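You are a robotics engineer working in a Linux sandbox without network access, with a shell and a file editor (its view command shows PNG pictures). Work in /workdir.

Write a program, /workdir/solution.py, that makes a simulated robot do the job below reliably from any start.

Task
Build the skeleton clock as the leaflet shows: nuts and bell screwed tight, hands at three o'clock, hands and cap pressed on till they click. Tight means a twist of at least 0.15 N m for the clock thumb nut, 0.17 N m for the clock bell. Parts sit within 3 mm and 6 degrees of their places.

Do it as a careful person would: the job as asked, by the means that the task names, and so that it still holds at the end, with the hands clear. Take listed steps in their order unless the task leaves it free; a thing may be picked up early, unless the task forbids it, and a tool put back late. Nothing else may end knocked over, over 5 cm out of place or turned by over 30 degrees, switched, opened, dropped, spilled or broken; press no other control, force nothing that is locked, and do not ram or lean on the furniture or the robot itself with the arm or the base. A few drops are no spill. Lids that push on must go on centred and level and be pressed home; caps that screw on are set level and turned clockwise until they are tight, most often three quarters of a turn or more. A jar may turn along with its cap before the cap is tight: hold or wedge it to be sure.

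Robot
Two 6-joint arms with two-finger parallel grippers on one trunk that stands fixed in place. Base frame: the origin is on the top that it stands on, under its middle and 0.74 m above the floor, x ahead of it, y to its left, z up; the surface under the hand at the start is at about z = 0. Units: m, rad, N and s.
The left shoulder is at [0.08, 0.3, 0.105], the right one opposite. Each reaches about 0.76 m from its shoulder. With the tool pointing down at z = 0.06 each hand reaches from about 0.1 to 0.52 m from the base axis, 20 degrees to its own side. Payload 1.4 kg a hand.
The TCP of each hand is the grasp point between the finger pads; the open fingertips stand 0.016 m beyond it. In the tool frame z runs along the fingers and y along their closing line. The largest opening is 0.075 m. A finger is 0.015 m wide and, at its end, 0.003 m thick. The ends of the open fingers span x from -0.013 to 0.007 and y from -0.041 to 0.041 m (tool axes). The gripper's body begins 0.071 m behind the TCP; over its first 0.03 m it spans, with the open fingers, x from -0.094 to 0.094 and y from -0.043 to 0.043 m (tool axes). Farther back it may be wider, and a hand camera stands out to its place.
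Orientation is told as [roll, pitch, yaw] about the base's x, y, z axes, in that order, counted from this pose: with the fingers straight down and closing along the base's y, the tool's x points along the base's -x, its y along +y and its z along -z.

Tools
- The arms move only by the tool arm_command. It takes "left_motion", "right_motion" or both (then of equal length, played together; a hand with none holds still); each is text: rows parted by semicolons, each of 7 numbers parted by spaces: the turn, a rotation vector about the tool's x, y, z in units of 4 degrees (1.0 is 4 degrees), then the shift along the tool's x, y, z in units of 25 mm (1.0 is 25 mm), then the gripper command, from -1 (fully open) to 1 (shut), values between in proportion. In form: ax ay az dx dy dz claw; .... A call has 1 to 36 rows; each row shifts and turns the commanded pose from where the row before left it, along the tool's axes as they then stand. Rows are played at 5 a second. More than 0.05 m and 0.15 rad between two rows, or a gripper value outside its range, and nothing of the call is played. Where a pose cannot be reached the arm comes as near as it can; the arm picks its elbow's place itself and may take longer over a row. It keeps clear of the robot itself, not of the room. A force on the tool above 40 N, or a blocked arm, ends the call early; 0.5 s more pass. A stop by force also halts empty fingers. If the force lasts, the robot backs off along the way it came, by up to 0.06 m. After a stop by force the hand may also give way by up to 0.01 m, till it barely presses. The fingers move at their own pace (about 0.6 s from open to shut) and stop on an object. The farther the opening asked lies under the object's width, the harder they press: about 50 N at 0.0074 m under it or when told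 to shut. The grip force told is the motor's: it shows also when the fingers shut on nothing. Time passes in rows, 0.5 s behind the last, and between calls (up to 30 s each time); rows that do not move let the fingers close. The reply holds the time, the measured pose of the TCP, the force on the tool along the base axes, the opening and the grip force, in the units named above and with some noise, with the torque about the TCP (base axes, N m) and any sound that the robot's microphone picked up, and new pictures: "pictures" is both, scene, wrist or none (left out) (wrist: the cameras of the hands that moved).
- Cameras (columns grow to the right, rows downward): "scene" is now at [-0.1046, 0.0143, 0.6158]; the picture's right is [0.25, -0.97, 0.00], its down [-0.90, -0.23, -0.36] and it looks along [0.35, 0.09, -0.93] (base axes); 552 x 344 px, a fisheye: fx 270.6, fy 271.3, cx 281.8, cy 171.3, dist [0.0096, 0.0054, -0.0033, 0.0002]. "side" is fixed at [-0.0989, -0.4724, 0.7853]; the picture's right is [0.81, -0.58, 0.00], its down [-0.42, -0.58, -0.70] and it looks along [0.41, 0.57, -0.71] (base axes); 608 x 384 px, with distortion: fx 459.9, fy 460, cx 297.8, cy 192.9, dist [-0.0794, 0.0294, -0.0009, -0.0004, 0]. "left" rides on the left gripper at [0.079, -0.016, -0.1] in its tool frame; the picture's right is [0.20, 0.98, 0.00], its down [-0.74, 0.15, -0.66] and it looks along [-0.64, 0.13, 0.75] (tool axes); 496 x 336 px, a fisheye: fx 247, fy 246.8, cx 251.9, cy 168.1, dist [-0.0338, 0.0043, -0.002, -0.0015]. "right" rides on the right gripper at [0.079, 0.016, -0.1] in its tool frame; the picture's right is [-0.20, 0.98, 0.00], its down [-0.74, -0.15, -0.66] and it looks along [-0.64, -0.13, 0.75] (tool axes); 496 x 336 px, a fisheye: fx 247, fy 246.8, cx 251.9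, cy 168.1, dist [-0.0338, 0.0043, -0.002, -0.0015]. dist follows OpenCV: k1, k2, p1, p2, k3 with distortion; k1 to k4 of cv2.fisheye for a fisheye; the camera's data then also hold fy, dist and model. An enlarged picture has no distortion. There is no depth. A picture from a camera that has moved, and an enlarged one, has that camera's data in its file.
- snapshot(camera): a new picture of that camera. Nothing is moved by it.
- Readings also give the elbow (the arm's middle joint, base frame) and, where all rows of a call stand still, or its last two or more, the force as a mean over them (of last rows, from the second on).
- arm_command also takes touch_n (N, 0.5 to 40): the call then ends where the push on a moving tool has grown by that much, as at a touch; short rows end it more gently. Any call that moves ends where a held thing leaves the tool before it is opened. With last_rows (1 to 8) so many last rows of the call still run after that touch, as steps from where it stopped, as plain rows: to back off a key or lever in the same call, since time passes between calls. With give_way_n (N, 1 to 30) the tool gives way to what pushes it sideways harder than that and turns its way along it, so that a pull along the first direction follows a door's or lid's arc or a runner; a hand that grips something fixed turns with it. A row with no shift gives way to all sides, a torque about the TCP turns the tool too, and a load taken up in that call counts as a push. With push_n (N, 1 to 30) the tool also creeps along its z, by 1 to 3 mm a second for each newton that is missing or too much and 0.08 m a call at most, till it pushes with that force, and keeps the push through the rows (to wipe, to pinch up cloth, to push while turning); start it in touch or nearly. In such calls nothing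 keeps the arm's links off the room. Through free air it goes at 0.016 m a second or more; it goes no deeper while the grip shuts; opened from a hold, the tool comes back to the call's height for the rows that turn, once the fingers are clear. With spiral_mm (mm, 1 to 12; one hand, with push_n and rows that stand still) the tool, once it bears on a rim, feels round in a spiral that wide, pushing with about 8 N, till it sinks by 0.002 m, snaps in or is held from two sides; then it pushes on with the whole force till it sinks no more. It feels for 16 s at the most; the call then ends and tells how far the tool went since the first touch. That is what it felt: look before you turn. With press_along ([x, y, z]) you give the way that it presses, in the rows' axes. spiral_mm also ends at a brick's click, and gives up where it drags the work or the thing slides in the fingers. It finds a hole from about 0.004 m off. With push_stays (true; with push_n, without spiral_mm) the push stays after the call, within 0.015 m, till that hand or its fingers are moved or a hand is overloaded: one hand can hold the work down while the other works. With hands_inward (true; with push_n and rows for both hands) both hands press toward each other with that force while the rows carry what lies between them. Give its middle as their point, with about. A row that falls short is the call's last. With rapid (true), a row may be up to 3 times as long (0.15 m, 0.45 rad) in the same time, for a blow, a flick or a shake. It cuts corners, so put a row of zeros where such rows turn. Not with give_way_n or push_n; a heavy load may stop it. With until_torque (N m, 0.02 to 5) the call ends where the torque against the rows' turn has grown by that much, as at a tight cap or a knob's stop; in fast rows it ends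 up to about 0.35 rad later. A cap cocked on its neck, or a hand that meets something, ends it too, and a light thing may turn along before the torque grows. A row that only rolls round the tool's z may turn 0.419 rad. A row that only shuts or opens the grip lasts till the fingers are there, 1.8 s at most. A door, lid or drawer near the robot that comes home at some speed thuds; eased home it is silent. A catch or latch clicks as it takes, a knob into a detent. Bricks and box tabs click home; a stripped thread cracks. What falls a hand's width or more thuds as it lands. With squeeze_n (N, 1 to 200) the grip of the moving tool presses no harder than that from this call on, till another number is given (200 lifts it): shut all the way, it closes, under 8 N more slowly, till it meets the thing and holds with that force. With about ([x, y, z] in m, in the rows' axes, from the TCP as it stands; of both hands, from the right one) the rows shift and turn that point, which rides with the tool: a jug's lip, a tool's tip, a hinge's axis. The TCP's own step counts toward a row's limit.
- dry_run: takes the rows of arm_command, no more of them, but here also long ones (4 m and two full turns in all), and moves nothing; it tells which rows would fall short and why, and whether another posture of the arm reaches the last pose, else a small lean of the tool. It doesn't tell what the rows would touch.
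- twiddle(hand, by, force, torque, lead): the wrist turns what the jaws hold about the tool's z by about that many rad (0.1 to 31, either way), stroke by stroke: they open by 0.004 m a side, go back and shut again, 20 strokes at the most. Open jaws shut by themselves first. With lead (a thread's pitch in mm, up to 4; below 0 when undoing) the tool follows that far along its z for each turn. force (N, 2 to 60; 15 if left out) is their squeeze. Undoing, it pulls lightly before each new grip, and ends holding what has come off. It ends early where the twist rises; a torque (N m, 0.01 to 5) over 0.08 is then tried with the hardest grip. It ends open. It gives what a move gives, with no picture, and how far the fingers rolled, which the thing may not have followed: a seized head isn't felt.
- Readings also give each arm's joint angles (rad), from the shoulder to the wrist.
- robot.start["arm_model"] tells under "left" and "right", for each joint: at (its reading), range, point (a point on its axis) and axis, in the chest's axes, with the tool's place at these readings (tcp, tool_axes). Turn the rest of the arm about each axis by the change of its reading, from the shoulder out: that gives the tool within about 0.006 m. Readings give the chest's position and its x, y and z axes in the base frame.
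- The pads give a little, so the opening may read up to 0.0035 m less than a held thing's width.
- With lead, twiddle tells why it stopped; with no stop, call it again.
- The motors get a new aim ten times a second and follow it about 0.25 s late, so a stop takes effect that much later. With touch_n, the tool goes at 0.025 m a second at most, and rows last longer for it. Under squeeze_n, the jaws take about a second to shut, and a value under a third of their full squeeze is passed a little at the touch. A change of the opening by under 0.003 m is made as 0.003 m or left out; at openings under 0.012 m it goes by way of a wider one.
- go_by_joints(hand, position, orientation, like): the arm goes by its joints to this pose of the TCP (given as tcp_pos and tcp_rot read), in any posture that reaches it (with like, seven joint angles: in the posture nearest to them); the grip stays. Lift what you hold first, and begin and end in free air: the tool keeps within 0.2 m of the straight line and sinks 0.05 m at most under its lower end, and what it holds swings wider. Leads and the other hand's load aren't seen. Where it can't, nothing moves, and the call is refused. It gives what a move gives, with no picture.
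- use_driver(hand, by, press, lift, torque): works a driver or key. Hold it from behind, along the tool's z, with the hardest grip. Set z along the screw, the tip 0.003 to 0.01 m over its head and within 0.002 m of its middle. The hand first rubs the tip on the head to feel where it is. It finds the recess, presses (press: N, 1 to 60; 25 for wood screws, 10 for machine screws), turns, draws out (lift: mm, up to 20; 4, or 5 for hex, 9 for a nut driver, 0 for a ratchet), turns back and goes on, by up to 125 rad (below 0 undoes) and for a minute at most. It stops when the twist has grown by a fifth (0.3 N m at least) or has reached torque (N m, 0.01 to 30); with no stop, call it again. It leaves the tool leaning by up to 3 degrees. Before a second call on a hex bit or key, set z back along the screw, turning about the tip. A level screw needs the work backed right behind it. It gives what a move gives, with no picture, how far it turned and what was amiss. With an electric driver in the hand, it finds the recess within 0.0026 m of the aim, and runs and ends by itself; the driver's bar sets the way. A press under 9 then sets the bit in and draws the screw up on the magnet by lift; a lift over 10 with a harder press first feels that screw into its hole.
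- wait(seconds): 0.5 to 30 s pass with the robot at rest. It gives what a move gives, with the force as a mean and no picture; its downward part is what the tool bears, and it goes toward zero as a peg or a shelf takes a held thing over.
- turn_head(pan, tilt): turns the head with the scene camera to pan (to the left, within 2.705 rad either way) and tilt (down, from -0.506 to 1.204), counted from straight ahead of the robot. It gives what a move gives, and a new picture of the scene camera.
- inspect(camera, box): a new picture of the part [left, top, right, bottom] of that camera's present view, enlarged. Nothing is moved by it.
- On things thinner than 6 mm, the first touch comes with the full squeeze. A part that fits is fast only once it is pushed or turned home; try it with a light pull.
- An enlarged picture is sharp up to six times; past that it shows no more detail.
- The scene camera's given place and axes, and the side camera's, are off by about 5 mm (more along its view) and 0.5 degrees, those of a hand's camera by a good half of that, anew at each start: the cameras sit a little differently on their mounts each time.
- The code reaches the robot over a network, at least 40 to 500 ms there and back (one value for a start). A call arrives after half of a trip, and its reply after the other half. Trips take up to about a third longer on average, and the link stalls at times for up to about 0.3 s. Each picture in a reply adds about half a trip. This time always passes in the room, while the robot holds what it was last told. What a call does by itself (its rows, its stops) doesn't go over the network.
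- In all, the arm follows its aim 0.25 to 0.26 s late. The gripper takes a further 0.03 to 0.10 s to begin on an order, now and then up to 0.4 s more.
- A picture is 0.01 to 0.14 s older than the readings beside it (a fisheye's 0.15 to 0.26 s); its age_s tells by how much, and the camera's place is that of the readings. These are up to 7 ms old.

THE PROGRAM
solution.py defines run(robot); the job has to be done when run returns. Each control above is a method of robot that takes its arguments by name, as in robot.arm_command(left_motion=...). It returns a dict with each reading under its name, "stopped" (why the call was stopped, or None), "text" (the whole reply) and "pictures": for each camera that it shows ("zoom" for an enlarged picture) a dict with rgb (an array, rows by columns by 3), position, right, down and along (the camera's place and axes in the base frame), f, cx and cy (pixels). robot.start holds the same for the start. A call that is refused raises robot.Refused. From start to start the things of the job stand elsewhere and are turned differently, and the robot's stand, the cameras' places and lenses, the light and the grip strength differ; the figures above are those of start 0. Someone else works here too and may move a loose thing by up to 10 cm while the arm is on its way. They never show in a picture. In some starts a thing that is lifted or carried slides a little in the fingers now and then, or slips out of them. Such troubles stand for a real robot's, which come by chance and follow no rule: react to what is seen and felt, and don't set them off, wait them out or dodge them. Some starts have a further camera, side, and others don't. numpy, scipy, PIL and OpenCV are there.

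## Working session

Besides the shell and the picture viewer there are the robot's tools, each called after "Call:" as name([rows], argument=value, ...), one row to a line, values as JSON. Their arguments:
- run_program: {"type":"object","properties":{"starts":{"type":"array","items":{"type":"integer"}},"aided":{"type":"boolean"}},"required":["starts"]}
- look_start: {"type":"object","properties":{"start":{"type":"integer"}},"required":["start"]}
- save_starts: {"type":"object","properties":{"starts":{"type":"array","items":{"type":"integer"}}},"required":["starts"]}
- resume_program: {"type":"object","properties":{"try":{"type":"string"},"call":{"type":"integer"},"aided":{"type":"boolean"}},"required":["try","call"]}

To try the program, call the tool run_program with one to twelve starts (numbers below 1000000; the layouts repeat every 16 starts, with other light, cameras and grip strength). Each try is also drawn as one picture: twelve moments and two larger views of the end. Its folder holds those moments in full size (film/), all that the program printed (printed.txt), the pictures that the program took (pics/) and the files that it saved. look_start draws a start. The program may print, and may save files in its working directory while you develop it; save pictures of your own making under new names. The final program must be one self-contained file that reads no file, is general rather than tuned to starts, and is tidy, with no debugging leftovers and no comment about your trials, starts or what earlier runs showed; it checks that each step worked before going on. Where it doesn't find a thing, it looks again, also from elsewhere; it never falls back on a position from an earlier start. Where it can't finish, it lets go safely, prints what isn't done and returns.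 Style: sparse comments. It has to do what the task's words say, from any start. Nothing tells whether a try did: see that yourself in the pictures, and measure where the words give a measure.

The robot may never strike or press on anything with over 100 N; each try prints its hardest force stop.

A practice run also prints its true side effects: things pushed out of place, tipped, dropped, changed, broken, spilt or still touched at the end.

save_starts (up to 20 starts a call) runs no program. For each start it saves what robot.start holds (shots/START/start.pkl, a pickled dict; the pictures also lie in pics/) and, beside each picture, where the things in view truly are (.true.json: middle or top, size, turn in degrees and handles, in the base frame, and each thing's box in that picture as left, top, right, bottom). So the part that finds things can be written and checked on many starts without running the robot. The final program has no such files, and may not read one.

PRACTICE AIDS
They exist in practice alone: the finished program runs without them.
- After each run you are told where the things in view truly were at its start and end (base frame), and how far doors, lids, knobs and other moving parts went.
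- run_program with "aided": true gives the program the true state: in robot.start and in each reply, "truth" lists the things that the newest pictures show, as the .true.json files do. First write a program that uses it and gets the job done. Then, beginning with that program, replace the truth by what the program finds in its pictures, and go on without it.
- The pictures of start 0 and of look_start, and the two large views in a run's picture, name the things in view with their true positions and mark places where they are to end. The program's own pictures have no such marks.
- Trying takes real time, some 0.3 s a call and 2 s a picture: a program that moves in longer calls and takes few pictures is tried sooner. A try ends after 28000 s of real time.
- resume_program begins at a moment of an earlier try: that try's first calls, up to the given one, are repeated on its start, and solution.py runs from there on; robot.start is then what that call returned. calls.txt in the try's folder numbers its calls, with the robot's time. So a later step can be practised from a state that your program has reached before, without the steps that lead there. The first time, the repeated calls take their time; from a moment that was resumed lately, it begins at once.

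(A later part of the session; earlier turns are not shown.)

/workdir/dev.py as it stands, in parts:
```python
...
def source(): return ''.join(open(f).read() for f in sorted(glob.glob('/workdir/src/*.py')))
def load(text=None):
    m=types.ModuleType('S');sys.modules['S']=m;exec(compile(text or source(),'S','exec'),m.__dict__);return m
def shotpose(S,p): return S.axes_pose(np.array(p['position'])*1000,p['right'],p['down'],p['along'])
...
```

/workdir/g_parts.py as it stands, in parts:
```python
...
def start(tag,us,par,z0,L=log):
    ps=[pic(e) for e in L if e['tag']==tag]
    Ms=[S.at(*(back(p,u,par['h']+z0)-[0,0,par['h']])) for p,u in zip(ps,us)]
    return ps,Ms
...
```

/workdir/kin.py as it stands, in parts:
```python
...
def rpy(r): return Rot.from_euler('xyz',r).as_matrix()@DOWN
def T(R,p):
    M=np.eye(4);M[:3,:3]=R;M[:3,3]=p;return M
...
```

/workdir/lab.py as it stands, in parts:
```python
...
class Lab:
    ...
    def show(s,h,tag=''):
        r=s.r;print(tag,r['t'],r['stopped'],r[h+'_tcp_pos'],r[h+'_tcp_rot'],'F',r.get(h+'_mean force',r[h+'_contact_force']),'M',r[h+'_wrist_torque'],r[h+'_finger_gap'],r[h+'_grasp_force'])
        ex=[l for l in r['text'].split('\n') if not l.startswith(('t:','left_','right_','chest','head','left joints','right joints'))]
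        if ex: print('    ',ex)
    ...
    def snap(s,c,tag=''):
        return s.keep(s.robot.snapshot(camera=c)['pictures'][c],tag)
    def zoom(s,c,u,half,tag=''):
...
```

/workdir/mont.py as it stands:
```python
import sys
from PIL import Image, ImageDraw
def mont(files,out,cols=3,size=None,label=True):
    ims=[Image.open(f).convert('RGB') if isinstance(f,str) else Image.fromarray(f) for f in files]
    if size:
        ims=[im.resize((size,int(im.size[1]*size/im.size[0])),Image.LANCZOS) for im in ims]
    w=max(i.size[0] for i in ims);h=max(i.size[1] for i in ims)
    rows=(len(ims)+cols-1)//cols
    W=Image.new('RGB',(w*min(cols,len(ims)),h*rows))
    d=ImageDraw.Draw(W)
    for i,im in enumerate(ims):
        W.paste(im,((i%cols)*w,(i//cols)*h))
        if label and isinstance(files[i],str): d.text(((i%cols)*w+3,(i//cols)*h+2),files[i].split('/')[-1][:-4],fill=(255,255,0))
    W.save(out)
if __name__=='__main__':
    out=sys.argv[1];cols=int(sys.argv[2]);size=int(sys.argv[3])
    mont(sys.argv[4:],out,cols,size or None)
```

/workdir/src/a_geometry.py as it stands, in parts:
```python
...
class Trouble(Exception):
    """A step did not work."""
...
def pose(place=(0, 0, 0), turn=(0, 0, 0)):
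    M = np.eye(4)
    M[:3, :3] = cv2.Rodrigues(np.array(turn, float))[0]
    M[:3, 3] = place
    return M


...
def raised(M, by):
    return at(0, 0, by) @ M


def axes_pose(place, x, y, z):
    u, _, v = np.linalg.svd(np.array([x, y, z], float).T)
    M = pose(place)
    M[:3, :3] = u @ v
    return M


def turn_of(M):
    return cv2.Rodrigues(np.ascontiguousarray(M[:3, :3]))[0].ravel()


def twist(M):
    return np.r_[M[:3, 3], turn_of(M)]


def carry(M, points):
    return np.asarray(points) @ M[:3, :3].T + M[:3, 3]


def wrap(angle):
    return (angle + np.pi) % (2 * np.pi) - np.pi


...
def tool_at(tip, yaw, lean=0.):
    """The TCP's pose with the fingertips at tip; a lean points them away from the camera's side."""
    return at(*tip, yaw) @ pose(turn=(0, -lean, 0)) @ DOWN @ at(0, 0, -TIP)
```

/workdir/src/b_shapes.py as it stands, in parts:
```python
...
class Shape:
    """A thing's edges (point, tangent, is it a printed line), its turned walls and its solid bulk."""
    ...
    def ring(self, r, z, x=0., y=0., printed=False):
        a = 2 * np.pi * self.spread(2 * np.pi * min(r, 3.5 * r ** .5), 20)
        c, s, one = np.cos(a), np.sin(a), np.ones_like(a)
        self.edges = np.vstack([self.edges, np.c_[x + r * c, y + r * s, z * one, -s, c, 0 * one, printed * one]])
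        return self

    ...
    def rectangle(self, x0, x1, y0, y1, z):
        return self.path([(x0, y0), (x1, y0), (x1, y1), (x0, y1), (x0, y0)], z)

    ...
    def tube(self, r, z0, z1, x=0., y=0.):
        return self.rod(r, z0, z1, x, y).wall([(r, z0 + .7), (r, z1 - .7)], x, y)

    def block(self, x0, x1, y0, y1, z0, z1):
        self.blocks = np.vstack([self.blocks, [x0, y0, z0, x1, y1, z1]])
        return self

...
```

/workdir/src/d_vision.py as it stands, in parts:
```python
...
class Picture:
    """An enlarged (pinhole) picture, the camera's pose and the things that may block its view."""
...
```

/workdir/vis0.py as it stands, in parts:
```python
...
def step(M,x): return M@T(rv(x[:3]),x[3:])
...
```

View /workdir/v/a.png

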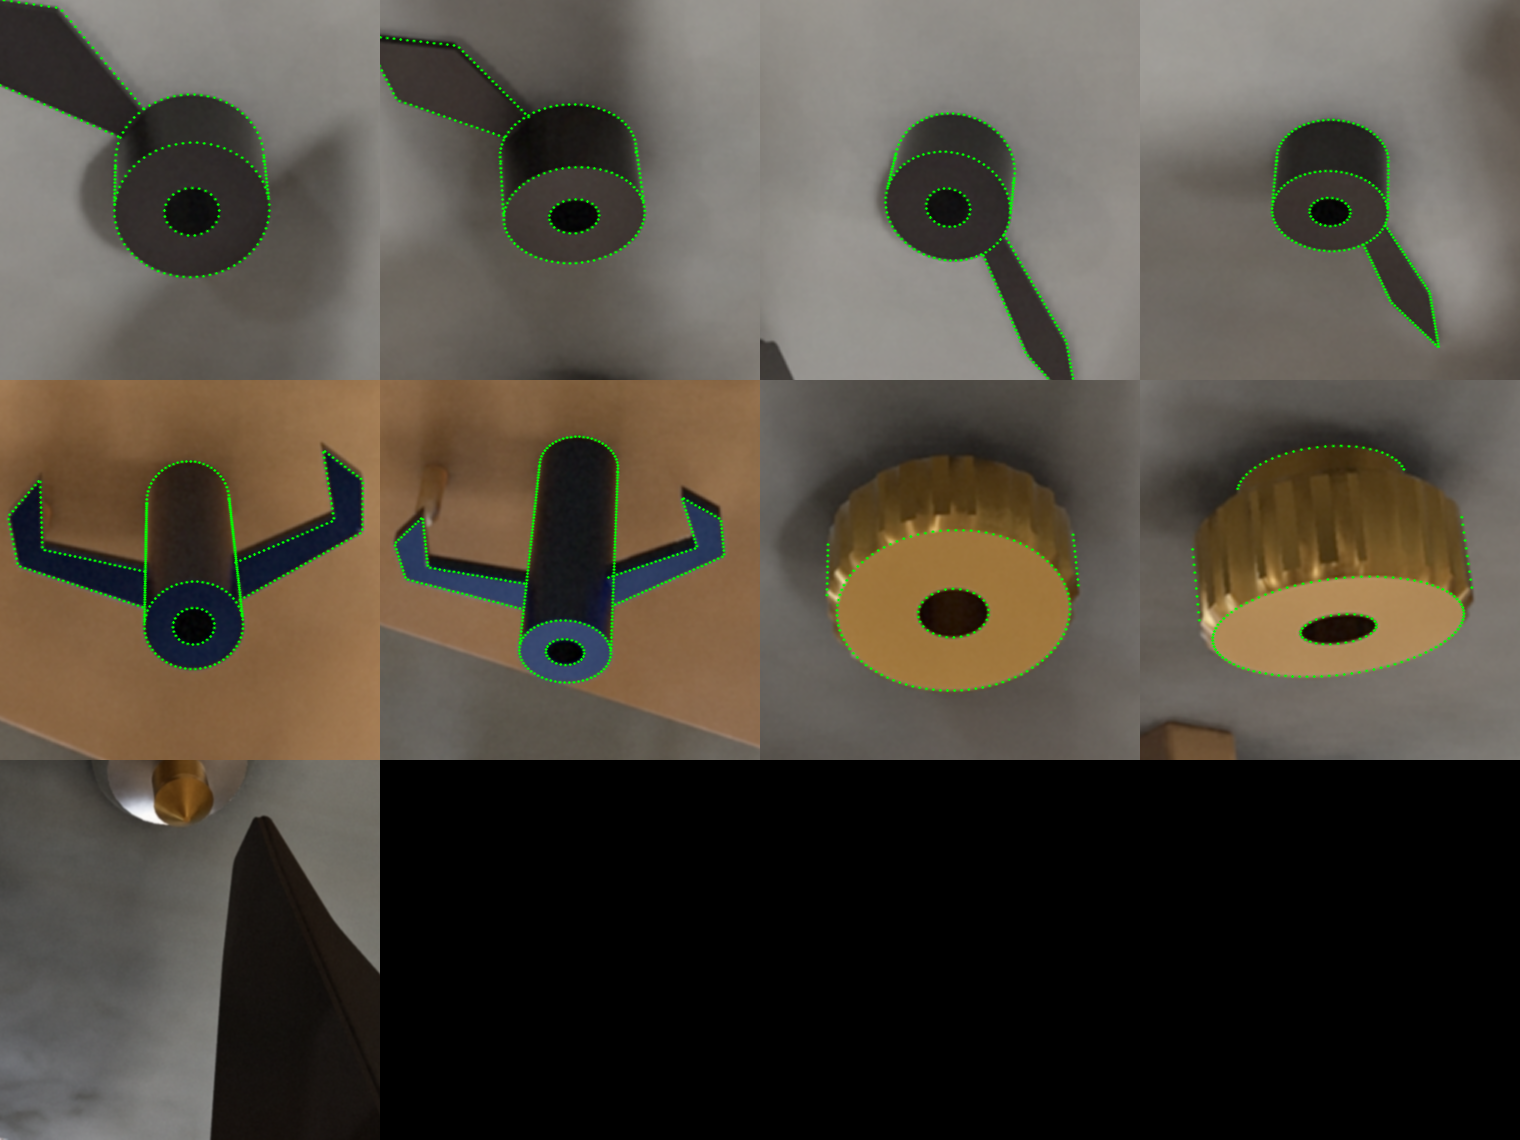

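```bash
cd /workdir
time python3 ba4.py; python3 - <<'E'
import pickle
print({k:round(float(v),2) for k,v in pickle.load(open('/workdir/ba2.pkl','rb'))[1].items()})
st=pickle.load(open('/workdir/shots/0/start.pkl','rb'))
print({k:(v if k!='rgb' else 0) for k,v in st['pictures']['left'].items()})
E
```

```text
mount [  78.58  -16.01 -100.25] [0.32 0.38 0.21] [0.08 0.11 0.12]
fk [-0.14 -0.06 -0.08] [0.23 0.23 0.26] [0.06 0.07 0.05]
[ 0.    8.02  6.01  0.17  0.06 -0.01] [0.   1.74 0.18 0.2  0.12 0.02]
(0, 0, 0, 0, 0) [0.18 0.14 0.17 0.68 0.69 0.65]
  B -0.36 [-9.27  5.67  5.78] cam [-0.02  0.07  0.05] [ 0.24  1.41 -3.9 ]
[[-0.24 -0.01  0.57  2.49 -0.73 -0.15]]
(1, 0, 0, 0, 0) [0.16 0.1  0.17 0.5  0.7  0.57]
  B -0.24 [-8.21  6.19  1.41] cam [-0.06  0.02  0.02] [ 0.32  0.74 -3.18]
[[-0.42 -0.15  0.4   1.68 -0.66 -0.2 ]
 [ 0.    0.02  0.15  0.55 -0.6   0.59]]
(1, 1, 0, 0, 0) [0.12 0.11 0.11 0.43 0.41 0.57]
  B -0.2 [-8.32  6.    2.69] cam [-0.01  0.05  0.03] [ 0.24  0.45 -1.95]
[[-0.37 -0.38 -0.33  2.24 -0.65 -0.1 ]
 [ 0.    0.05  0.18  0.38 -0.81  0.45]
 [-0.13 -0.04  0.01 -0.06 -0.1  -0.03]]
(1, 1, 1, 0, 0) [0.12 0.1  0.11 0.4  0.42 0.56]
  B -0.17 [-8.91  6.38  3.87] cam [0.04 0.07 0.05] [ 0.29  0.05 -1.64]
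[[-0.39 -0.44 -0.37  2.6  -0.68 -0.08]
 [-0.    0.04  0.15  0.25 -0.36  1.64]
 [-0.14 -0.04  0.01 -0.06 -0.11 -0.03]
 [ 0.22  0.11 -0.01 -0.48  0.32 -0.02]]
(1, 1, 1, 1, 0) [0.12 0.1  0.11 0.37 0.4  0.55]
  B -0.19 [-9.08  6.38  4.59] cam [0.06 0.08 0.05] [ 0.28  0.15 -1.75]
[[-0.48 -0.64  0.1  -1.61 -2.11 -0.06]
 [ 0.    0.07  0.13  0.27 -0.08  1.35]
 [-0.14 -0.04  0.01 -0.05 -0.11 -0.03]
 [ 0.42  0.04 -0.07 -0.52  0.15  0.14]
 [-0.13 -0.17 -0.49  4.26  1.44 -0.19]
 [ 0.2  -0.   -0.09  0.9  -0.11  0.01]]
(1, 1, 0, 0, 1) [0.12 0.1  0.11 0.42 0.4  0.57]
  B -0.19 [-8.31  6.08  2.75] cam [-0.02  0.04  0.03] [ 0.27  0.49 -2.01]
[[-0.38 -0.3  -0.2   2.29 -0.64 -0.09]
 [ 0.    0.04  0.17  0.44 -0.92  0.03]
 [-0.14 -0.04  0.01 -0.05 -0.1  -0.03]
 [ 0.   -0.07 -0.05 -0.07  0.03  0.11]]
{'bu': -42.65, 'ru': 27.44, 'rv': -27.31, 'wu': 48.67, 'au': 79.09, 'rd': 8.06, 'Rb': 33.86, 'Rc': 29.9, 'Rr': 25.84, 'Rw': 19.31, 'p0': -78.05, 'p1': 98.26, 'pw': 66.0, 's0': -65.05, 's1': 85.36, 'sv': 55.17, 'rs': 2.76, 'rp': 2.48, 'hs': 57.0, 'bell': 130.18, 'rb': 5.88, 'k0': -88.0, 'k1': 165.0, 'kw': 81.0, 'kz': -4.0}
{'position': array([0.3202, 0.2808, 0.2168]), 'right': array([-0.2096,  0.9777, -0.0096]), 'down': array([0.7337, 0.1638, 0.6595]), 'along': array([ 0.6464,  0.1312, -0.7517]), 'f': 247.0, 'cx': 251.9, 'cy': 168.1, 'fy': 246.8, 'dist': array([-0.0338,  0.0043, -0.002 , -0.0015]), 'model': 'fisheye', 'age_s': 0.243, 'rgb': 0}
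real	1m12.398s
user	1m20.916s
sys	0m0.189s
```

```bash
cd /workdir; cat > g3.py <<'E'
from dev import *
import kin
S=load()
log=[e for e in pickle.load(open('runs/010_start0/log.pkl','rb')) if e['tag']=='ext']
def bp(i,us,axis,val):
    e=log[i];p=S.Picture(e['pic'],shotpose(S,e['pic']));A=kin.T(kin.rpy(e['r']['left_tcp_rot']),np.array(e['r']['left_tcp_pos'])*1000)@S.pose(turn=(0,0.0,0))
    V=S.inv(A)@p.camera;out=[]
    for u in us:
        d=V[:3,:3]@np.r_[(np.array(u)-p.middle)/p.f,1];out.append(V[:3,3]+d*(val-V[axis,3])/d[axis])
    print('eye',V[:3,3]);return np.array(out)
print(bp(2,[(203,153),(246,153),(175,200),(130,270),(60,350),(2,398),(255,250),(265,400),(272,490)],1,-12))
print(bp(0,[(203,118),(225,118),(175,170),(130,220),(62,248),(62,280),(236,255),(238,285),(60,300),(222,305),(108,320),(205,320),(115,480),(217,480),(75,340),(375,335),(375,358)],1,-20))
print(bp(5,[(166,158),(180,158),(150,230),(125,310),(85,400),(35,450),(183,400),(243,150),(256,150),(280,230),(310,310),(350,385),(398,425),(272,400)],0,-10))
print(bp(4,[(140,122),(146,122),(68,245),(70,265),(272,115),(350,240),(130,285),(325,275),(140,305),(310,300),(160,320),(270,320)],0,-40))
E
python3 g3.py
```

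```text
eye [  10.54 -335.82  -39.02]
[[ -5.32 -12.    19.5 ]
 [  4.53 -12.    17.79]
 [-13.42 -12.     9.7 ]
 [-26.29 -12.    -4.83]
 [-45.45 -12.   -20.84]
 [-60.84 -12.   -29.95]
 [  3.16 -12.    -4.87]
 [  0.19 -12.   -39.45]
 [ -1.36 -12.   -60.05]]
eye [  10.66 -336.87  -38.15]
[[  -6.54  -20.     16.88]
 [   5.28  -20.     14.85]
 [ -26.    -20.     -8.88]
 [ -54.86  -20.    -32.32]
 [ -95.58  -20.    -42.18]
 [ -98.08  -20.    -59.85]
 [  -0.12  -20.    -59.39]
 [  -1.5   -20.    -75.38]
 [-100.79  -20.    -70.71]
 [ -11.6   -20.    -84.84]
 [ -75.08  -20.    -85.06]
 [ -21.88  -20.    -91.63]
 [ -83.59  -20.   -171.14]
 [ -28.19  -20.   -175.92]
 [ -95.31  -20.    -93.66]
 [  64.49  -20.   -110.06]
 [  62.6   -20.   -121.7 ]]
eye [-336.18   -6.23  -38.97]
[[-10.    13.94  19.91]
 [-10.    10.68  19.37]
 [-10.    20.1    3.66]
 [-10.    28.63 -14.11]
 [-10.    41.01 -33.69]
 [-10.    54.47 -43.67]
 [-10.    18.15 -36.95]
 [-10.    -4.16  18.84]
 [-10.    -7.14  18.35]
 [-10.    -9.89  -1.08]
 [-10.   -13.97 -20.53]
 [-10.   -20.43 -38.98]
 [-10.   -29.79 -49.57]
 [-10.    -2.27 -39.87]]
eye [-335.87   -7.3   -38.89]
[[-40.    37.54  16.19]
 [-40.    34.43  15.67]
 [-40.    84.21 -41.39]
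 [-40.    84.56 -51.8 ]
 [-40.   -29.44   8.66]
 [-40.   -57.3  -58.57]
 [-40.    54.57 -66.13]
 [-40.   -42.8  -73.87]
 [-40.    50.86 -76.84]
 [-40.   -33.76 -85.03]
 [-40.    41.71 -85.61]
 [-40.   -12.98 -92.32]]
```

```bash
cd /workdir; cat > src/c_parts.py <<'E'
TIP = 16.
STUDS = [(85, -55), (85, 55), (-65, -55), (-65, 55)]
PINS = {'barrel': (-42.6, 0, 18), 'brass wheel': (0, 0, 88), 'copper wheel': (27.4, -27.3, 36),
        'escape wheel': (48.6, 0, 41), 'anchor': (79, 0, 41)}
DECK = 24.


def base_shape():
    s = Shape(2.).rectangle(-78, 98, -66, 66, 0).block(-78, 98, -66, 66, -4, 0).block(-88, 165, -81, 81, -DECK, -4)
    for (x, y, top), circle in zip(PINS.values(), (33.8, 29.85, 25.8, 19.3, 0)):
        s.ring(8, 0, x, y).tube(2.5, 0, top - 3, x, y).rod(1.6, 0, top, x, y)
        if circle:
            s.ring(circle, 0, x, y, printed=True)
    for x, y in STUDS:
        s.tube(2.8, 0, 45, x, y).rod(2.8, 45, 57, x, y)
    return s.tube(5.9, 2, 33, 130).rod(5.9, -4, 44, 130)


def plate_shape():
    s = Shape(2.).rectangle(-78, 98, -66, 66, 3).rectangle(-64, -12, -44, 44, 3).rectangle(12, 72, -44, 44, 3)
    for x, y, r in [(x, y, 3.75) for x, y in STUDS] + [(0, 0, 3.15), (0, 30, 2.8), (0, -30, 2.8)]:
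        s.ring(r, 3, x, y)
    for bar in ((-78, 98, 44, 66), (-78, 98, -66, -44), (-78, -64, -44, 44), (-12, 12, -44, 44), (72, 98, -44, 44)):
        s.block(*bar, 0, 3)
    return s


def barrel_shape():
    s = Shape().ring(2.85, 16).ring(8, 16).ring(25.3, 16).ring(26, 2.6)
    return s.tube(26, 2.6, 14.2).rod(25.3, 14, 16).rod(33, 0, 2.6)


def wheel_shape(height, face, rim, teeth):
    s = Shape(.8).ring(2.85, height).ring(7.75, height).ring(rim, face).ring(7.75, face)
    return s.tube(7.75, face, height).rod(teeth, face - 2.6, face - .1).rod(9, 0, face - 1)


def anchor_shape():
    s = Shape(.8).ring(2.85, 42).ring(6.8, 42).ring(6.8, 0).tube(6.8, 0, 42)
    for k in (1, -1):
        s.path([(2.9, k * 6.5), (-6, k * 24.5), (-13.6, k * 24.5), (-18.4, k * 19.2), (-8.1, k * 20.6), (-3.1, k * 6.2)],
               30.5)
        for x, y in ((-1.5, 9), (-3.2, 13.5), (-5, 18), (-7, 22), (-11, 22.5), (-15, 21)):
            s.rod(2.5, 27.5, 30.4, x, k * y)
    return s


def pillar_shape():
    s = Shape(.8).ring(3.4, 44).ring(9, 44).ring(9, 40.5).ring(3.4, 0).ring(9, 0).ring(9, 3.5)
    return s.tube(7, 6, 38).tube(9, 0, 3.5).tube(9, 40.5, 44).rod(7, 0, 44)


def nut_shape():
    return Shape(.7).ring(3.4, 14).ring(11.04, 14).ring(7.5, 0).rod(7.5, 0, 4).tube(12, 4, 13).rod(11, 4, 14)


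def hand_shape(length, width):
    s = Shape(.7).ring(2.83, 10).ring(8, 10).ring(8, 0).tube(8, 0, 10)
    s.path([(7.8, 1.9), (.715 * length, width), (length, 0), (.715 * length, -width), (7.8, -1.9)], 1)
    return s.block(8, .85 * length, -1.5, 1.5, 0, .9)


class Gripper:
    """The gripper's bulk in tool axes, at one opening."""
    LEVELS = [-62, -49, -37, -25, -7, 7, 16]
    BACK = [-94, -92, -58, -42, -24, -13, -6]
    THICK = [36, 34, 22, 14, 7.5, 4.5, 3]

    def __init__(self, gap):
        self.half = gap / 2

    def finger_distance(self, points):
        x, y, z = np.moveaxis(points, -1, 0)
        y = abs(y) - self.half
        dx = np.maximum(.75 * (np.interp(z, self.LEVELS, self.BACK) - x), x - 7)
        dy = np.maximum(-y, .9 * (y - np.interp(z, self.LEVELS, self.THICK)))
        return np.maximum(np.maximum(dx, dy), np.maximum(z - TIP, -62 - z))

    def distance(self, points):
        wide = max(50, self.half + 36)
        boxes = np.array([(-96, -wide, -90, 9, wide, -62), (-96, -36, -270, -10, 36, -90), (-10, -30, -135, 100, 30, -84)])
        outside = np.maximum(boxes[:, :3] - points[:, None], points[:, None] - boxes[:, 3:]).max(2)
        return np.minimum(self.finger_distance(points), outside.min(1))

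    def hides(self, points, eye):
        shares = np.linspace(.01, .85, 50)[:, None] ** 1.3
        return (self.finger_distance(points[:, None] + shares * (eye - points)[:, None]) < .6).any(1)


E
cat > src/e_arm.py <<'E'
# ---------------------------------------------------------------- arms

def shot_pose(shot):
    return axes_pose(1000 * np.array(shot['position']), shot['right'], shot['down'], shot['along'])


def enlarge(robot, camera, lens, spot, radius):
    """An enlarged shot of a ball around spot, which is given in the fisheye camera's axes."""
    off = np.hypot(spot[0], spot[1]) + 1e-9
    angle = np.arctan2(off, spot[2])
    angle *= 1 + sum(k * angle ** (2 * i + 2) for i, k in enumerate(lens['dist']))
    middle = np.array([lens['cx'], lens['cy']]) + lens['f'] * angle * spot[:2] / off
    size = np.array(lens['rgb'].shape[1::-1])
    half = int(np.clip(lens['f'] * np.arctan2(radius, norm(spot)), size[0] / 12, size[1] / 2))
    x, y = (int(k) for k in np.clip(middle, half, size - half))
    return robot.inspect(camera=camera, box=[x - half, y - half, x + half, y + half])['pictures']['zoom']


class Arm:
    """One arm with its hand camera. Poses are true ones: the readings, corrected by what the camera has shown."""
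    JOINTS = [0, 1, 3, 4, 5, 6]
    DOUBT = np.r_[.015, .02, .03, .05, .05, .03, .005, .015, .02, .01, 3, 3, 3, .006, .006, .006]

    def __init__(self, robot, side):
        self.robot, self.side = robot, side
        start = robot.start
        model, chest = start['arm_model'][side], 1000 * np.array(start['chest position'])
        self.zero, self.limits, points, axes = (np.array(model[k])[self.JOINTS] for k in ('at', 'range', 'point', 'axis'))
        self.points, self.axes = 1000 * points + chest, axes / norm(axes, axis=1)[:, None]
        self.rest = axes_pose(1000 * np.array(model['tcp']) + chest, *model['tool_axes'])
        self.errors = np.zeros(len(self.DOUBT))
        self.claw = -1.
        self.take(start)
        self.lens = start['pictures'][side]
        self.mount = inv(self.reading) @ shot_pose(self.lens)

    def take(self, reply):
        def get(name):
            return np.array(reply[f'{self.side}_{name}'])

        roll, pitch, yaw = get('tcp_rot')
        self.reply, self.q, self.gap = reply, get('joint angles')[self.JOINTS], 1000 * float(get('finger_gap'))
        self.force = np.array(reply.get(f'{self.side}_mean force', get('contact_force')))
        self.torque = get('wrist_torque')
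        self.note(at(*1000 * get('tcp_pos'), yaw) @ pose(turn=(0, pitch, 0)) @ pose(turn=(roll, 0, 0)) @ DOWN)
        return reply

    def note(self, reading):
        self.reading = reading
        self.q = self.solve(reading, self.q, true=False, margin=-.1)[0]

    def chain(self, q):
        M, points, axes = np.eye(4), np.zeros((6, 3)), np.zeros((6, 3))
        for i, angle in enumerate(q - self.zero):
            points[i], axes[i] = M[:3, :3] @ self.points[i] + M[:3, 3], M[:3, :3] @ self.axes[i]
            joint = pose(turn=self.axes[i] * angle)
            joint[:3, 3] = self.points[i] - joint[:3, :3] @ self.points[i]
            M = M @ joint
        return M @ self.rest, points, axes

    def true_chain(self, q):
        """The chain with the joints' offsets and their sag under the hand's weight."""
        M, points, axes = self.chain(q)
        lever = (M[:3, 3] + 3 * points[5]) / 4 - points[1:5]
        load = (axes[1:5, 1] * lever[:, 0] - axes[1:5, 0] * lever[:, 1]) / 300
        return self.chain(q + self.errors[:6] + np.r_[0, self.errors[6:10] * load, 0])

    def solve(self, goal, q=None, true=True, margin=.04, stiff=200.):
        """The joint readings that come nearest to goal and the miss; stiff weighs a radian in mm."""
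        low, high = self.limits[:, 0] + margin, self.limits[:, 1] - margin
        if q is None:
            bearing = self.bearing(goal[:3, 3])
            heading = np.arctan2(-goal[0, 1], goal[1, 1])
            q = np.array([-bearing, .4, 1.3, 1.2, np.pi / 2, wrap(heading - bearing)])
        q = np.clip(q, low, high)
        for _ in range(30):
            M, points, axes = self.true_chain(q) if true else self.chain(q)
            miss = np.r_[goal[:3, 3] - M[:3, 3], stiff * turn_of(goal @ inv(M))]
            slopes = np.vstack([np.cross(axes, M[:3, 3] - points).T, stiff * axes.T])
            pull = slopes.T @ miss
            slopes[:, (q <= low) & (pull < 0) | (q >= high) & (pull > 0)] = 0
            change = np.linalg.solve(slopes.T @ slopes + 4 * np.eye(6), slopes.T @ miss)
            q = np.clip(q + change / max(1, abs(change).max() / .4), low, high)
            if abs(change).max() < 5e-5:
                break
        return q, norm(miss)

    def bearing(self, point):
        return np.arctan2(point[1] - self.points[0, 1], point[0] - self.points[0, 0])

    def radius(self, point):
        return norm(np.asarray(point)[:2] - self.points[0, :2])

    @property
    def tool(self):
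        return self.true_chain(self.q)[0]

    @property
    def eye(self):
        """The camera's pose in tool axes."""
        return self.mount @ pose(self.errors[10:13], self.errors[13:])

    def look(self, point, radius, screens=()):
        spot = carry(inv(self.tool @ self.eye), point)
        shot = enlarge(self.robot, self.side, self.lens, spot, radius)
        self.note(shot_pose(shot) @ inv(self.mount))
        tool = self.tool
        return Picture(shot, tool @ self.eye, [(Gripper(self.gap), tool), *screens])

    def row(self, step=np.eye(4)):
        return ' '.join(f'{k:.4f}' for k in np.r_[turn_of(step) / deg(4), step[:3, 3] / 25, self.claw])

    def send(self, rows, **options):
        """Plays the rows; gives the reason if they were stopped."""
        for i in range(0, len(rows), 36):
            motion = {f'{self.side}_motion': '; '.join(rows[i:i + 36])}
            stopped = self.take(self.robot.arm_command(**motion, **options))['stopped']
            if stopped:
                return stopped
        return None

    def follow(self, path, pace=40., swing=.13, still=1, **options):
        """Goes through the joint readings of path, at most pace mm and swing rad a row."""
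        poses = [self.reading] + [self.chain(q)[0] for q in path]
        steps = [inv(A) @ B for A, B in zip(poses, poses[1:])]
        costs = np.cumsum([0] + [max(norm(s[:3, 3]) / pace, norm(turn_of(s)) / swing, 1e-6) for s in steps])
        rows, last = [], poses[0]
        for cost in np.linspace(0, costs[-1], int(np.ceil(costs[-1])) + 1)[1:]:
            i = min(np.searchsorted(costs, cost), len(steps)) - 1
            share = (cost - costs[i]) / (costs[i + 1] - costs[i])
            now = poses[i] @ pose(share * steps[i][:3, 3], share * turn_of(steps[i]))
            rows.append(self.row(inv(last) @ now))
            last = now
        return self.send(rows + [self.row()] * still, **options)

    def move(self, *goals, **options):
        """Straight on through the goals."""
        path = [self.q]
        for goal in goals:
            q, miss = self.solve(goal, path[-1], margin=.005)
            if miss > 2:
                raise Trouble('a pose is out of reach')
            path.append(q)
        return self.follow(path[1:], **options)

    def settle(self, goal, within=.7, tries=3):
        for _ in range(tries):
            miss = twist(inv(self.tool) @ goal)
            if norm(miss[:3]) < within and norm(miss[3:]) < within / 100:
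                break
            self.move(goal, pace=15)

    def column(self, start, q, height):
        """Joint readings on the way straight up from start, leaning only where the arm has to."""
        path = [q]
        rise = height - carry(start, (0, 0, TIP))[2]
        for by in np.linspace(0, rise, int(max(rise, 0) / 15) + 2)[1:] if rise > 1 else ():
            path.append(self.solve(raised(start, by), path[-1], stiff=15.)[0])
        return path

    def route(self, goal, height):
        q, miss = self.solve(goal)
        if miss > 1:
            raise Trouble('a pose is out of reach')
        up, down = self.column(self.tool, self.q, height), self.column(goal, q, height)[::-1]
        across = np.linspace(up[-1], down[0], int(abs(up[-1] - down[0]).max() / .05) + 2)[1:-1]
        return up[1:], list(across), down

    def travel(self, goal, height=135.):
        """Up till the fingertips are at height, across and down to goal."""
        up, across, down = self.route(goal, height)
        stopped = self.follow(up + across + down)
        if stopped:
            raise Trouble(stopped)
        self.settle(goal, 2)

    def open(self, gap):
        self.claw = float(np.clip(1 - gap / 37.5, -1, 1))
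        return self.send([self.row()] * 2)

    def shut(self, squeeze=200):
        self.claw = 1.
        return self.send([self.row()] * 3, squeeze_n=squeeze)

    def adjust(self, sights, place, fingers=None):
        """Fits the arm's errors and the level thing's place to sights: joint readings and the thing's pose in the camera."""
        def misses(x):
            self.errors = x[4:] * self.DOUBT
            thing = place @ at(x[0], x[1], x[2], x[3] / 100)
            rows = [x[4:], x[:4] / (8, 8, .5, 3)]
            for q, seen in sights:
                tool = self.true_chain(q)[0]
                rows.append(twist(inv(tool) @ thing @ inv(seen) @ inv(self.eye)) / (.6, .6, .6, .003, .003, .003))
            if fingers is not None:
                rows.append(carry(self.eye @ fingers, (0, 0, TIP)) / .25 - np.array([0, 0, TIP]) / .25)
            return np.concatenate(rows)

        x = least_squares(misses, np.r_[np.zeros(4), self.errors / self.DOUBT], loss='soft_l1', f_scale=3, max_nfev=25).x
        self.spread = np.sqrt(np.mean(misses(x)[len(x):] ** 2))
        return place @ at(x[0], x[1], x[2], x[3] / 100)


E
cat > harness.py <<'E'
import dev,pickle,numpy as np,cv2,time,os
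class Rec:
    """wraps the robot: counts calls, prints extra text"""
    def __init__(s,robot,verbose=True): s._r=robot;s.start=robot.start;s.Refused=robot.Refused;s.n=0;s.verbose=verbose
    def __getattr__(s,k):
        if k.startswith('_'): raise AttributeError(k)
        f=getattr(s._r,k)
        def g(**a):
            r=f(**a);s.n+=1
            ex=[l for l in r['text'].split('\n') if not l.startswith(('t:','left_','right_','chest','head','left joints','right joints'))]
            if ex and s.verbose and k not in('inspect','snapshot'): print('   >',s.n,k,' | '.join(ex)[:400])
            return r
        return g
LOG=[]
def keep(tag,pic,**k):
    LOG.append(dict(tag=tag,shot=pic.shot,camera=pic.camera,**k))
def patch(S):
    o=S.Picture.__init__
    def init(s,shot,*a,**k): o(s,shot,*a,**k);s.shot=shot
    S.Picture.__init__=init
def save(): pickle.dump(LOG,open('log.pkl','wb'))
E
cat > solution.py <<'E'
import sys; sys.path.insert(0,'/workdir')
from dev import *
import harness as H
def run(robot):
    S=load();H.patch(S);robot=H.Rec(robot)
    L=S.Arm(robot,'left');R=S.Arm(robot,'right')
    try:
        base=S.base_shape();B=S.at(286,130,S.DECK);sights=[]
        def snap(A,tag,P,r):
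            p=A.look(np.array(P,float),r);H.keep(tag,p,q=A.q,tool=A.tool,eye=A.eye,gap=A.gap,mount=A.mount,errors=A.errors);return p
        for i,(x,y,z,yaw,lean) in enumerate([(0,0,135,-.6,.1),(0,0,135,.5,0),(-10,20,135,-2.2,0),(30,0,135,-1.4,.45),(-40,0,110,0,-.25),(-10,40,130,-1.5,-.1),(50,10,130,.1,.3),(0,-40,130,.9,.1)]):
            G=S.tool_at([B[0,3]+x,B[1,3]+y,z+10],yaw,lean);G=L.true_chain(L.solve(G,stiff=15.)[0])[0]
            L.travel(G,130);p=snap(L,'base',S.carry(B,[10,0,10]),125)
            best=None
            for d in ([(a,b) for a in(-12,0,12) for b in(-8,0,8)] if i<2 else [(0,0)]):
                f=S.Fit(base,B,[p],[15,15,15,.08,.08,.08],8 if i<3 else 4,start=B@S.at(*d))
                if best is None or f.score>best.score: best=f
            f=S.Fit(base,best.pose,[p],[15,15,15,.08,.08,.08],1)
            if f.score>.5: sights.append((L.q,S.inv(p.camera)@f.pose));B=L.adjust(sights,B)
            print(i,f.score,f.count,S.twist(f.pose),S.twist(B),L.spread,robot.n)
        print(np.degrees(L.errors[:10]),L.errors[10:13],np.degrees(L.errors[13:]))
        pickle.dump((sights,B,L.errors),open('cal.pkl','wb'))
        for A,P in((L,[130,480,70]),(R,[130,-130,70])):
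            A.travel(S.tool_at(P,A.bearing(P)))
            for g in(75,50,24,12):
                A.open(g);snap(A,'fing'+A.side,S.carry(A.tool,[6,0,5]),g/2+12)
            A.open(75)
        P=np.array([505,455,0.])
        for yaw,lean,z in((.3,.45,75),(-.9,.1,80),(1.5,.1,80),(.3,.65,50)):
            G=S.tool_at([P[0]-(50*np.cos(yaw) if z<60 else 10),P[1]-(50*np.sin(yaw) if z<60 else 0),z],yaw,lean);G=L.true_chain(L.solve(G,stiff=15.)[0])[0]
            L.travel(G,100);snap(L,'bell',P+[0,0,20],48)
        L.travel(S.tool_at([300,330,140],0))
        for P,tag,r,vs in(([105,-228,5],'cap',24,((2.6,0,25),(-.6,0,25),(1.,-.4,30))),([440,-238,12],'dial',62,((1.2,.1,50),(-1,.1,50),(.2,.2,60),(.2,.65,25)))):
            for yaw,lean,z in vs:
                try:
                    G=S.tool_at([P[0]-(70 if lean>.6 else 0),P[1],z+P[2]],yaw,lean);G=R.true_chain(R.solve(G,stiff=15.)[0])[0]
                    R.travel(G,90);snap(R,tag,P,r)
                except S.Trouble as e: print(tag,e)
    finally: H.save()
E
python3 - <<'E'
from dev import *
import time
S=load()
class R: start=pickle.load(open('shots/0/start.pkl','rb'))
L=S.Arm(R,'left');print(S.twist(L.tool),L.q,L.eye)
t=time.time()
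for yaw in(-2,-1,0,1,2):
  for x in (200,400,500,540):
    q,m=L.solve(S.tool_at([x,300,80],yaw));print(yaw,x,q,round(m,2))
print(time.time()-t)
E
```

```text
[399.   296.6  116.8   -0.01   3.13  -0.01] [0.01 0.43 1.33 1.37 1.56 0.01] [[   0.2    -0.74   -0.64   78.21]
 [   0.98    0.15    0.13  -15.95]
 [   0.     -0.66    0.76 -100.44]
 [   0.      0.      0.      1.  ]]
-2 200 [ 0.32 -0.58  2.35  1.37  1.57 -1.68] 0.0
-2 400 [ 0.12  0.2   1.71  1.22  1.57 -1.88] 0.0
-2 500 [ 0.09  0.61  1.14  1.39  1.57 -1.91] 0.0
-2 540 [ 0.09  0.8   0.83  1.5   1.57 -1.91] 4.17
-1 200 [ 0.22 -0.4   2.26  1.29  1.57 -0.78] 0.0
-1 400 [ 0.1   0.36  1.51  1.27  1.57 -0.9 ] 0.0
-1 500 [ 0.08  0.8   0.82  1.5   1.57 -0.92] 5.18
-1 540 [ 0.08  0.91  0.64  1.5   1.58 -0.93] 22.13
0 200 [ 0.   -0.34  2.22  1.26  1.57  0.  ] 0.0
0 400 [0.   0.44 1.4  1.3  1.57 0.  ] 0.0
0 500 [0.   0.85 0.74 1.5  1.57 0.  ] 13.3
0 540 [0.   0.96 0.56 1.5  1.57 0.  ] 31.7
1 200 [-0.22 -0.4   2.26  1.29  1.57  0.78] 0.0
1 400 [-0.1   0.36  1.51  1.27  1.57  0.9 ] 0.0
1 500 [-0.08  0.8   0.82  1.5   1.57  0.92] 5.17
1 540 [-0.08  0.91  0.64  1.5   1.56  0.93] 22.12
2 200 [-0.32 -0.58  2.35  1.37  1.57  1.68] 0.0
2 400 [-0.12  0.2   1.71  1.22  1.57  1.88] 0.0
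2 500 [-0.09  0.61  1.14  1.39  1.57  1.91] 0.0
2 540 [-0.09  0.8   0.83  1.5   1.57  1.92] 4.16
0.036373138427734375
```

Call:
run_program(starts=[0])

```text
start 0: the program ran to its end; ended at 151 s after 88 calls; force stops 0; side effects: none; picture: runs/011_start0/film.png
truly, at the start (base frame, m): spring barrel middle [0.433, 0.533, 0.008], turned -98.0 degrees; large brass wheel middle [0.451, 0.261, 0.017], turned -78.0 degrees; copper wheel middle [0.313, 0.51, 0.019], turned 5.0 degrees; steel escape wheel middle [0.487, 0.342, 0.021], turned 39.0 degrees; blue anchor middle [0.357, 0.374, 0.031], turned -57.0 degrees; clock pillar middle [0.568, 0.379, 0.022], turned -91.0 degrees; clock pillar middle [0.123, 0.189, 0.022], turned -168.0 degrees; clock pillar middle [0.301, 0.44, 0.032], turned 16.0 degrees; clock pillar middle [0.325, 0.243, 0.022], turned 53.0 degrees; front plate middle [0.399, -0.049, 0.014], turned -88.0 degrees; enamel clock face middle [0.44, -0.238, 0.015], turned -83.0 degrees; clock thumb nut middle [0.234, -0.008, 0.007], turned -46.0 degrees; clock thumb nut middle [0.255, -0.058, 0.007], turned -97.0 degrees; clock thumb nut middle [0.149, -0.14, 0.007], turned 91.0 degrees; clock thumb nut middle [0.196, -0.174, 0.007], turned 27.0 degrees; short hour hand middle [0.217, -0.106, 0.005], turned -90.0 degrees
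truly, at the end (base frame, m): spring barrel middle [0.433, 0.533, 0.008], turned -98.0 degrees; large brass wheel middle [0.451, 0.261, 0.017], turned -78.0 degrees; copper wheel middle [0.313, 0.51, 0.019], turned 5.0 degrees; steel escape wheel middle [0.487, 0.342, 0.021], turned 39.0 degrees; blue anchor middle [0.357, 0.374, 0.031], turned -57.0 degrees; clock pillar middle [0.568, 0.379, 0.022], turned -91.0 degrees; clock pillar middle [0.123, 0.189, 0.022], turned -168.0 degrees; clock pillar middle [0.301, 0.44, 0.032], turned 16.0 degrees; clock pillar middle [0.325, 0.243, 0.022], turned 53.0 degrees; front plate middle [0.399, -0.049, 0.014], turned -88.0 degrees; enamel clock face middle [0.44, -0.238, 0.015], turned -83.0 degrees; clock thumb nut middle [0.234, -0.008, 0.007], turned -46.0 degrees; clock thumb nut middle [0.255, -0.058, 0.007], turned -97.0 degrees; clock thumb nut middle [0.149, -0.14, 0.007], turned 91.0 degrees; clock thumb nut middle [0.29, -0.183, 0.007], turned 20.0 degrees; short hour hand middle [0.217, -0.106, 0.005], turned -90.0 degrees
 -0.05 -0.03  1.54  0.23] [ 0.4   0.39 -1.75] [-0.04  0.04  0.01]
   > 50 arm_command left hand out of reach, approached as far as the arm can: row 1 (row 1: joint 4 at its end (1 is at the shoulder); short by 0.008 m and 0.0 rad)
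   > 52 arm_command left hand out of reach, approached as far as the arm can: row 1 (row 1: joint 4 at its end (1 is at the shoulder); short by 0.012 m and 0.017 rad)
   > 62 arm_command right hand out of reach, approached as far as the arm can: row 16 (row 16: the arm would meet the robot's body; short by 0.007 m and 0.07 rad)
   > 63 arm_command right hand out of reach, approached as far as the arm can: row 1 (row 1: the arm would meet the robot's body; short by 0.014 m and 0.122 rad)
   > 64 arm_command right hand out of reach, approached as far as the arm can: row 1 (row 1: the arm would meet the robot's body; short by 0.005 m and 0.122 rad)
   > 65 arm_command right hand out of reach, approached as far as the arm can: row 1 (row 1: the arm would meet the robot's body; short by 0.005 m and 0.122 rad)
   > 66 arm_command right hand out of reach, approached as far as the arm can: row 1 (row 1: the arm would meet the robot's body; short by 0.005 m and 0.122 rad)
   > 68 arm_command right hand out of reach, approached as far as the arm can: row 3 (row 3: the arm would meet the robot's body; short by 0.014 m and 0.07 rad)
   > 69 arm_command right hand out of reach, approached as far as the arm can: row 1 (row 1: the arm would meet the robot's body; short by 0.014 m and 0.035 rad)
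   > 70 arm_command right hand out of reach, approached as far as the arm can: row 1 (row 1: the arm would meet the robot's body; short by 0.014 m and 0.035 rad)
   > 71 arm_command right hand out of reach, approached as far as the arm can: row 1 (row 1: the arm would meet the robot's body; short by 0.014 m and 0.035 rad)
   > 73 arm_command right hand out of reach, approached as far as the arm can: row 15 (row 15: the arm would meet the robot's body; short by 0.026 m and 0.0 rad)
   > 74 arm_command right hand out of reach, approached as far as the arm can: row 1 (row 1: the arm would meet the robot's body; short by 0.014 m and 0.017 rad)
   > 75 arm_command right hand out of reach, approached as far as the arm can: row 1 (row 1: the arm would meet the robot's body; short by 0.015 m and 0.0 rad)
   > 76 arm_command right hand out of reach, approached as far as the arm can: row 1 (row 1: the arm would meet the robot's body; short by 0.014 m and 0.0 rad)
```

```bash
cd /workdir; head -14 runs/011_start0/printed.txt | cut -c1-220; python3 - <<'E'
import pickle,numpy as np
from mont import mont
np.set_printoptions(precision=2,suppress=True,linewidth=200)
log=pickle.load(open('runs/011_start0/log.pkl','rb'))
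for e in log[16:]: print(e['tag'],e['q'],e['tool'][:3,3])
g=lambda im:(255*(im/255.)**0.7).astype(np.uint8)
mont([g(e['shot']['rgb']) for e in log[8:12]+log[16:]],'v/a.png',4,380)
E
```

```text
0 0.8588878366018229 1009 [302.71 118.48  27.37  -0.02  -0.05  -0.01] [285.12 128.18  24.     0.     0.    -0.  ] 0.022888976429075832 2
1 0.8632415785304246 991 [285.43 130.24  23.55  -0.     0.     0.  ] [283.53 129.25  23.99   0.     0.    -0.  ] 0.28720173856409986 4
2 0.8730324967932437 1017 [284.47 129.51  25.07   0.     0.    -0.01] [281.84 130.37  23.99   0.     0.    -0.  ] 0.41969770872149387 7
3 0.8661779963567557 845 [281.45 129.45  23.38  -0.     0.     0.  ] [282.62 129.87  24.     0.     0.    -0.01] 0.5080409822725523 10
4 0.8632293806145648 939 [278.29 129.99  24.22   0.     0.01  -0.01] [281.89 130.01  24.14   0.     0.    -0.01] 0.9909689649678375 13
5 0.8915367415362001 865 [281.65 129.67  24.7    0.    -0.    -0.01] [281.64 129.84  24.26   0.     0.    -0.01] 0.9633081171176525 16
6 0.853926454620039 708 [283.41 130.75  23.68   0.    -0.    -0.  ] [281.39 129.85  24.4    0.     0.    -0.01] 0.9773220306108363 19
7 0.8998514579842825 987 [281.17 128.02  24.45  -0.01   0.    -0.01] [280.85 130.4   24.55   0.     0.    -0.01] 0.9698458690121332 22
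[ 0.   -0.51  1.76  2.   -0.73  0.1  -0.05 -0.03  1.54  0.23] [ 0.4   0.39 -1.75] [-0.04  0.04  0.01]
   > 50 arm_command left hand out of reach, approached as far as the arm can: row 1 (row 1: joint 4 at its end (1 is at the shoulder); short by 0.008 m and 0.0 rad)
   > 52 arm_command left hand out of reach, approached as far as the arm can: row 1 (row 1: joint 4 at its end (1 is at the shoulder); short by 0.012 m and 0.017 rad)
   > 62 arm_command right hand out of reach, approached as far as the arm can: row 16 (row 16: the arm would meet the robot's body; short by 0.007 m and 0.07 rad)
   > 63 arm_command right hand out of reach, approached as far as the arm can: row 1 (row 1: the arm would meet the robot's body; short by 0.014 m and 0.122 rad)
   > 64 arm_command right hand out of reach, approached as far as the arm can: row 1 (row 1: the arm would meet the robot's body; short by 0.005 m and 0.122 rad)
bell [-0.35  0.48  1.37  0.78  1.57 -0.03] [489.93 453.64  89.83]
bell [-0.29  0.84  0.74  1.47  1.49 -1.19] [488.69 454.69  92.32]
bell [-0.39  0.86  0.69  1.47  1.67  1.11] [494.98 453.19  97.24]
bell [-0.35  0.18  1.96  0.28  1.56 -0.04] [449.73 437.39  62.34]
cap [-0.31 -0.04  2.35  1.35  1.72  0.4 ] [ 131.54 -332.06   59.17]
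cap [-0.25 -0.3   2.27  1.5   1.7   0.41] [ 132.63 -322.2   102.11]
cap [ 0.99 -0.12  2.27  1.39  1.57  0.01] [ 109.95 -222.06   78.1 ]
dial [ 0.21  0.49  1.39  1.21  1.49 -0.97] [ 438.48 -241.2    76.36]
dial [0.11 0.48 1.4  1.21 1.67 1.11] [ 440.55 -236.13   77.79]
dial [ 0.16  0.41  1.45  1.08  1.57 -0.04] [ 437.17 -238.9    89.48]
dial [ 0.19 -0.22  2.42  0.28  1.56 -0.02] [ 362.65 -240.39   48.86]
```

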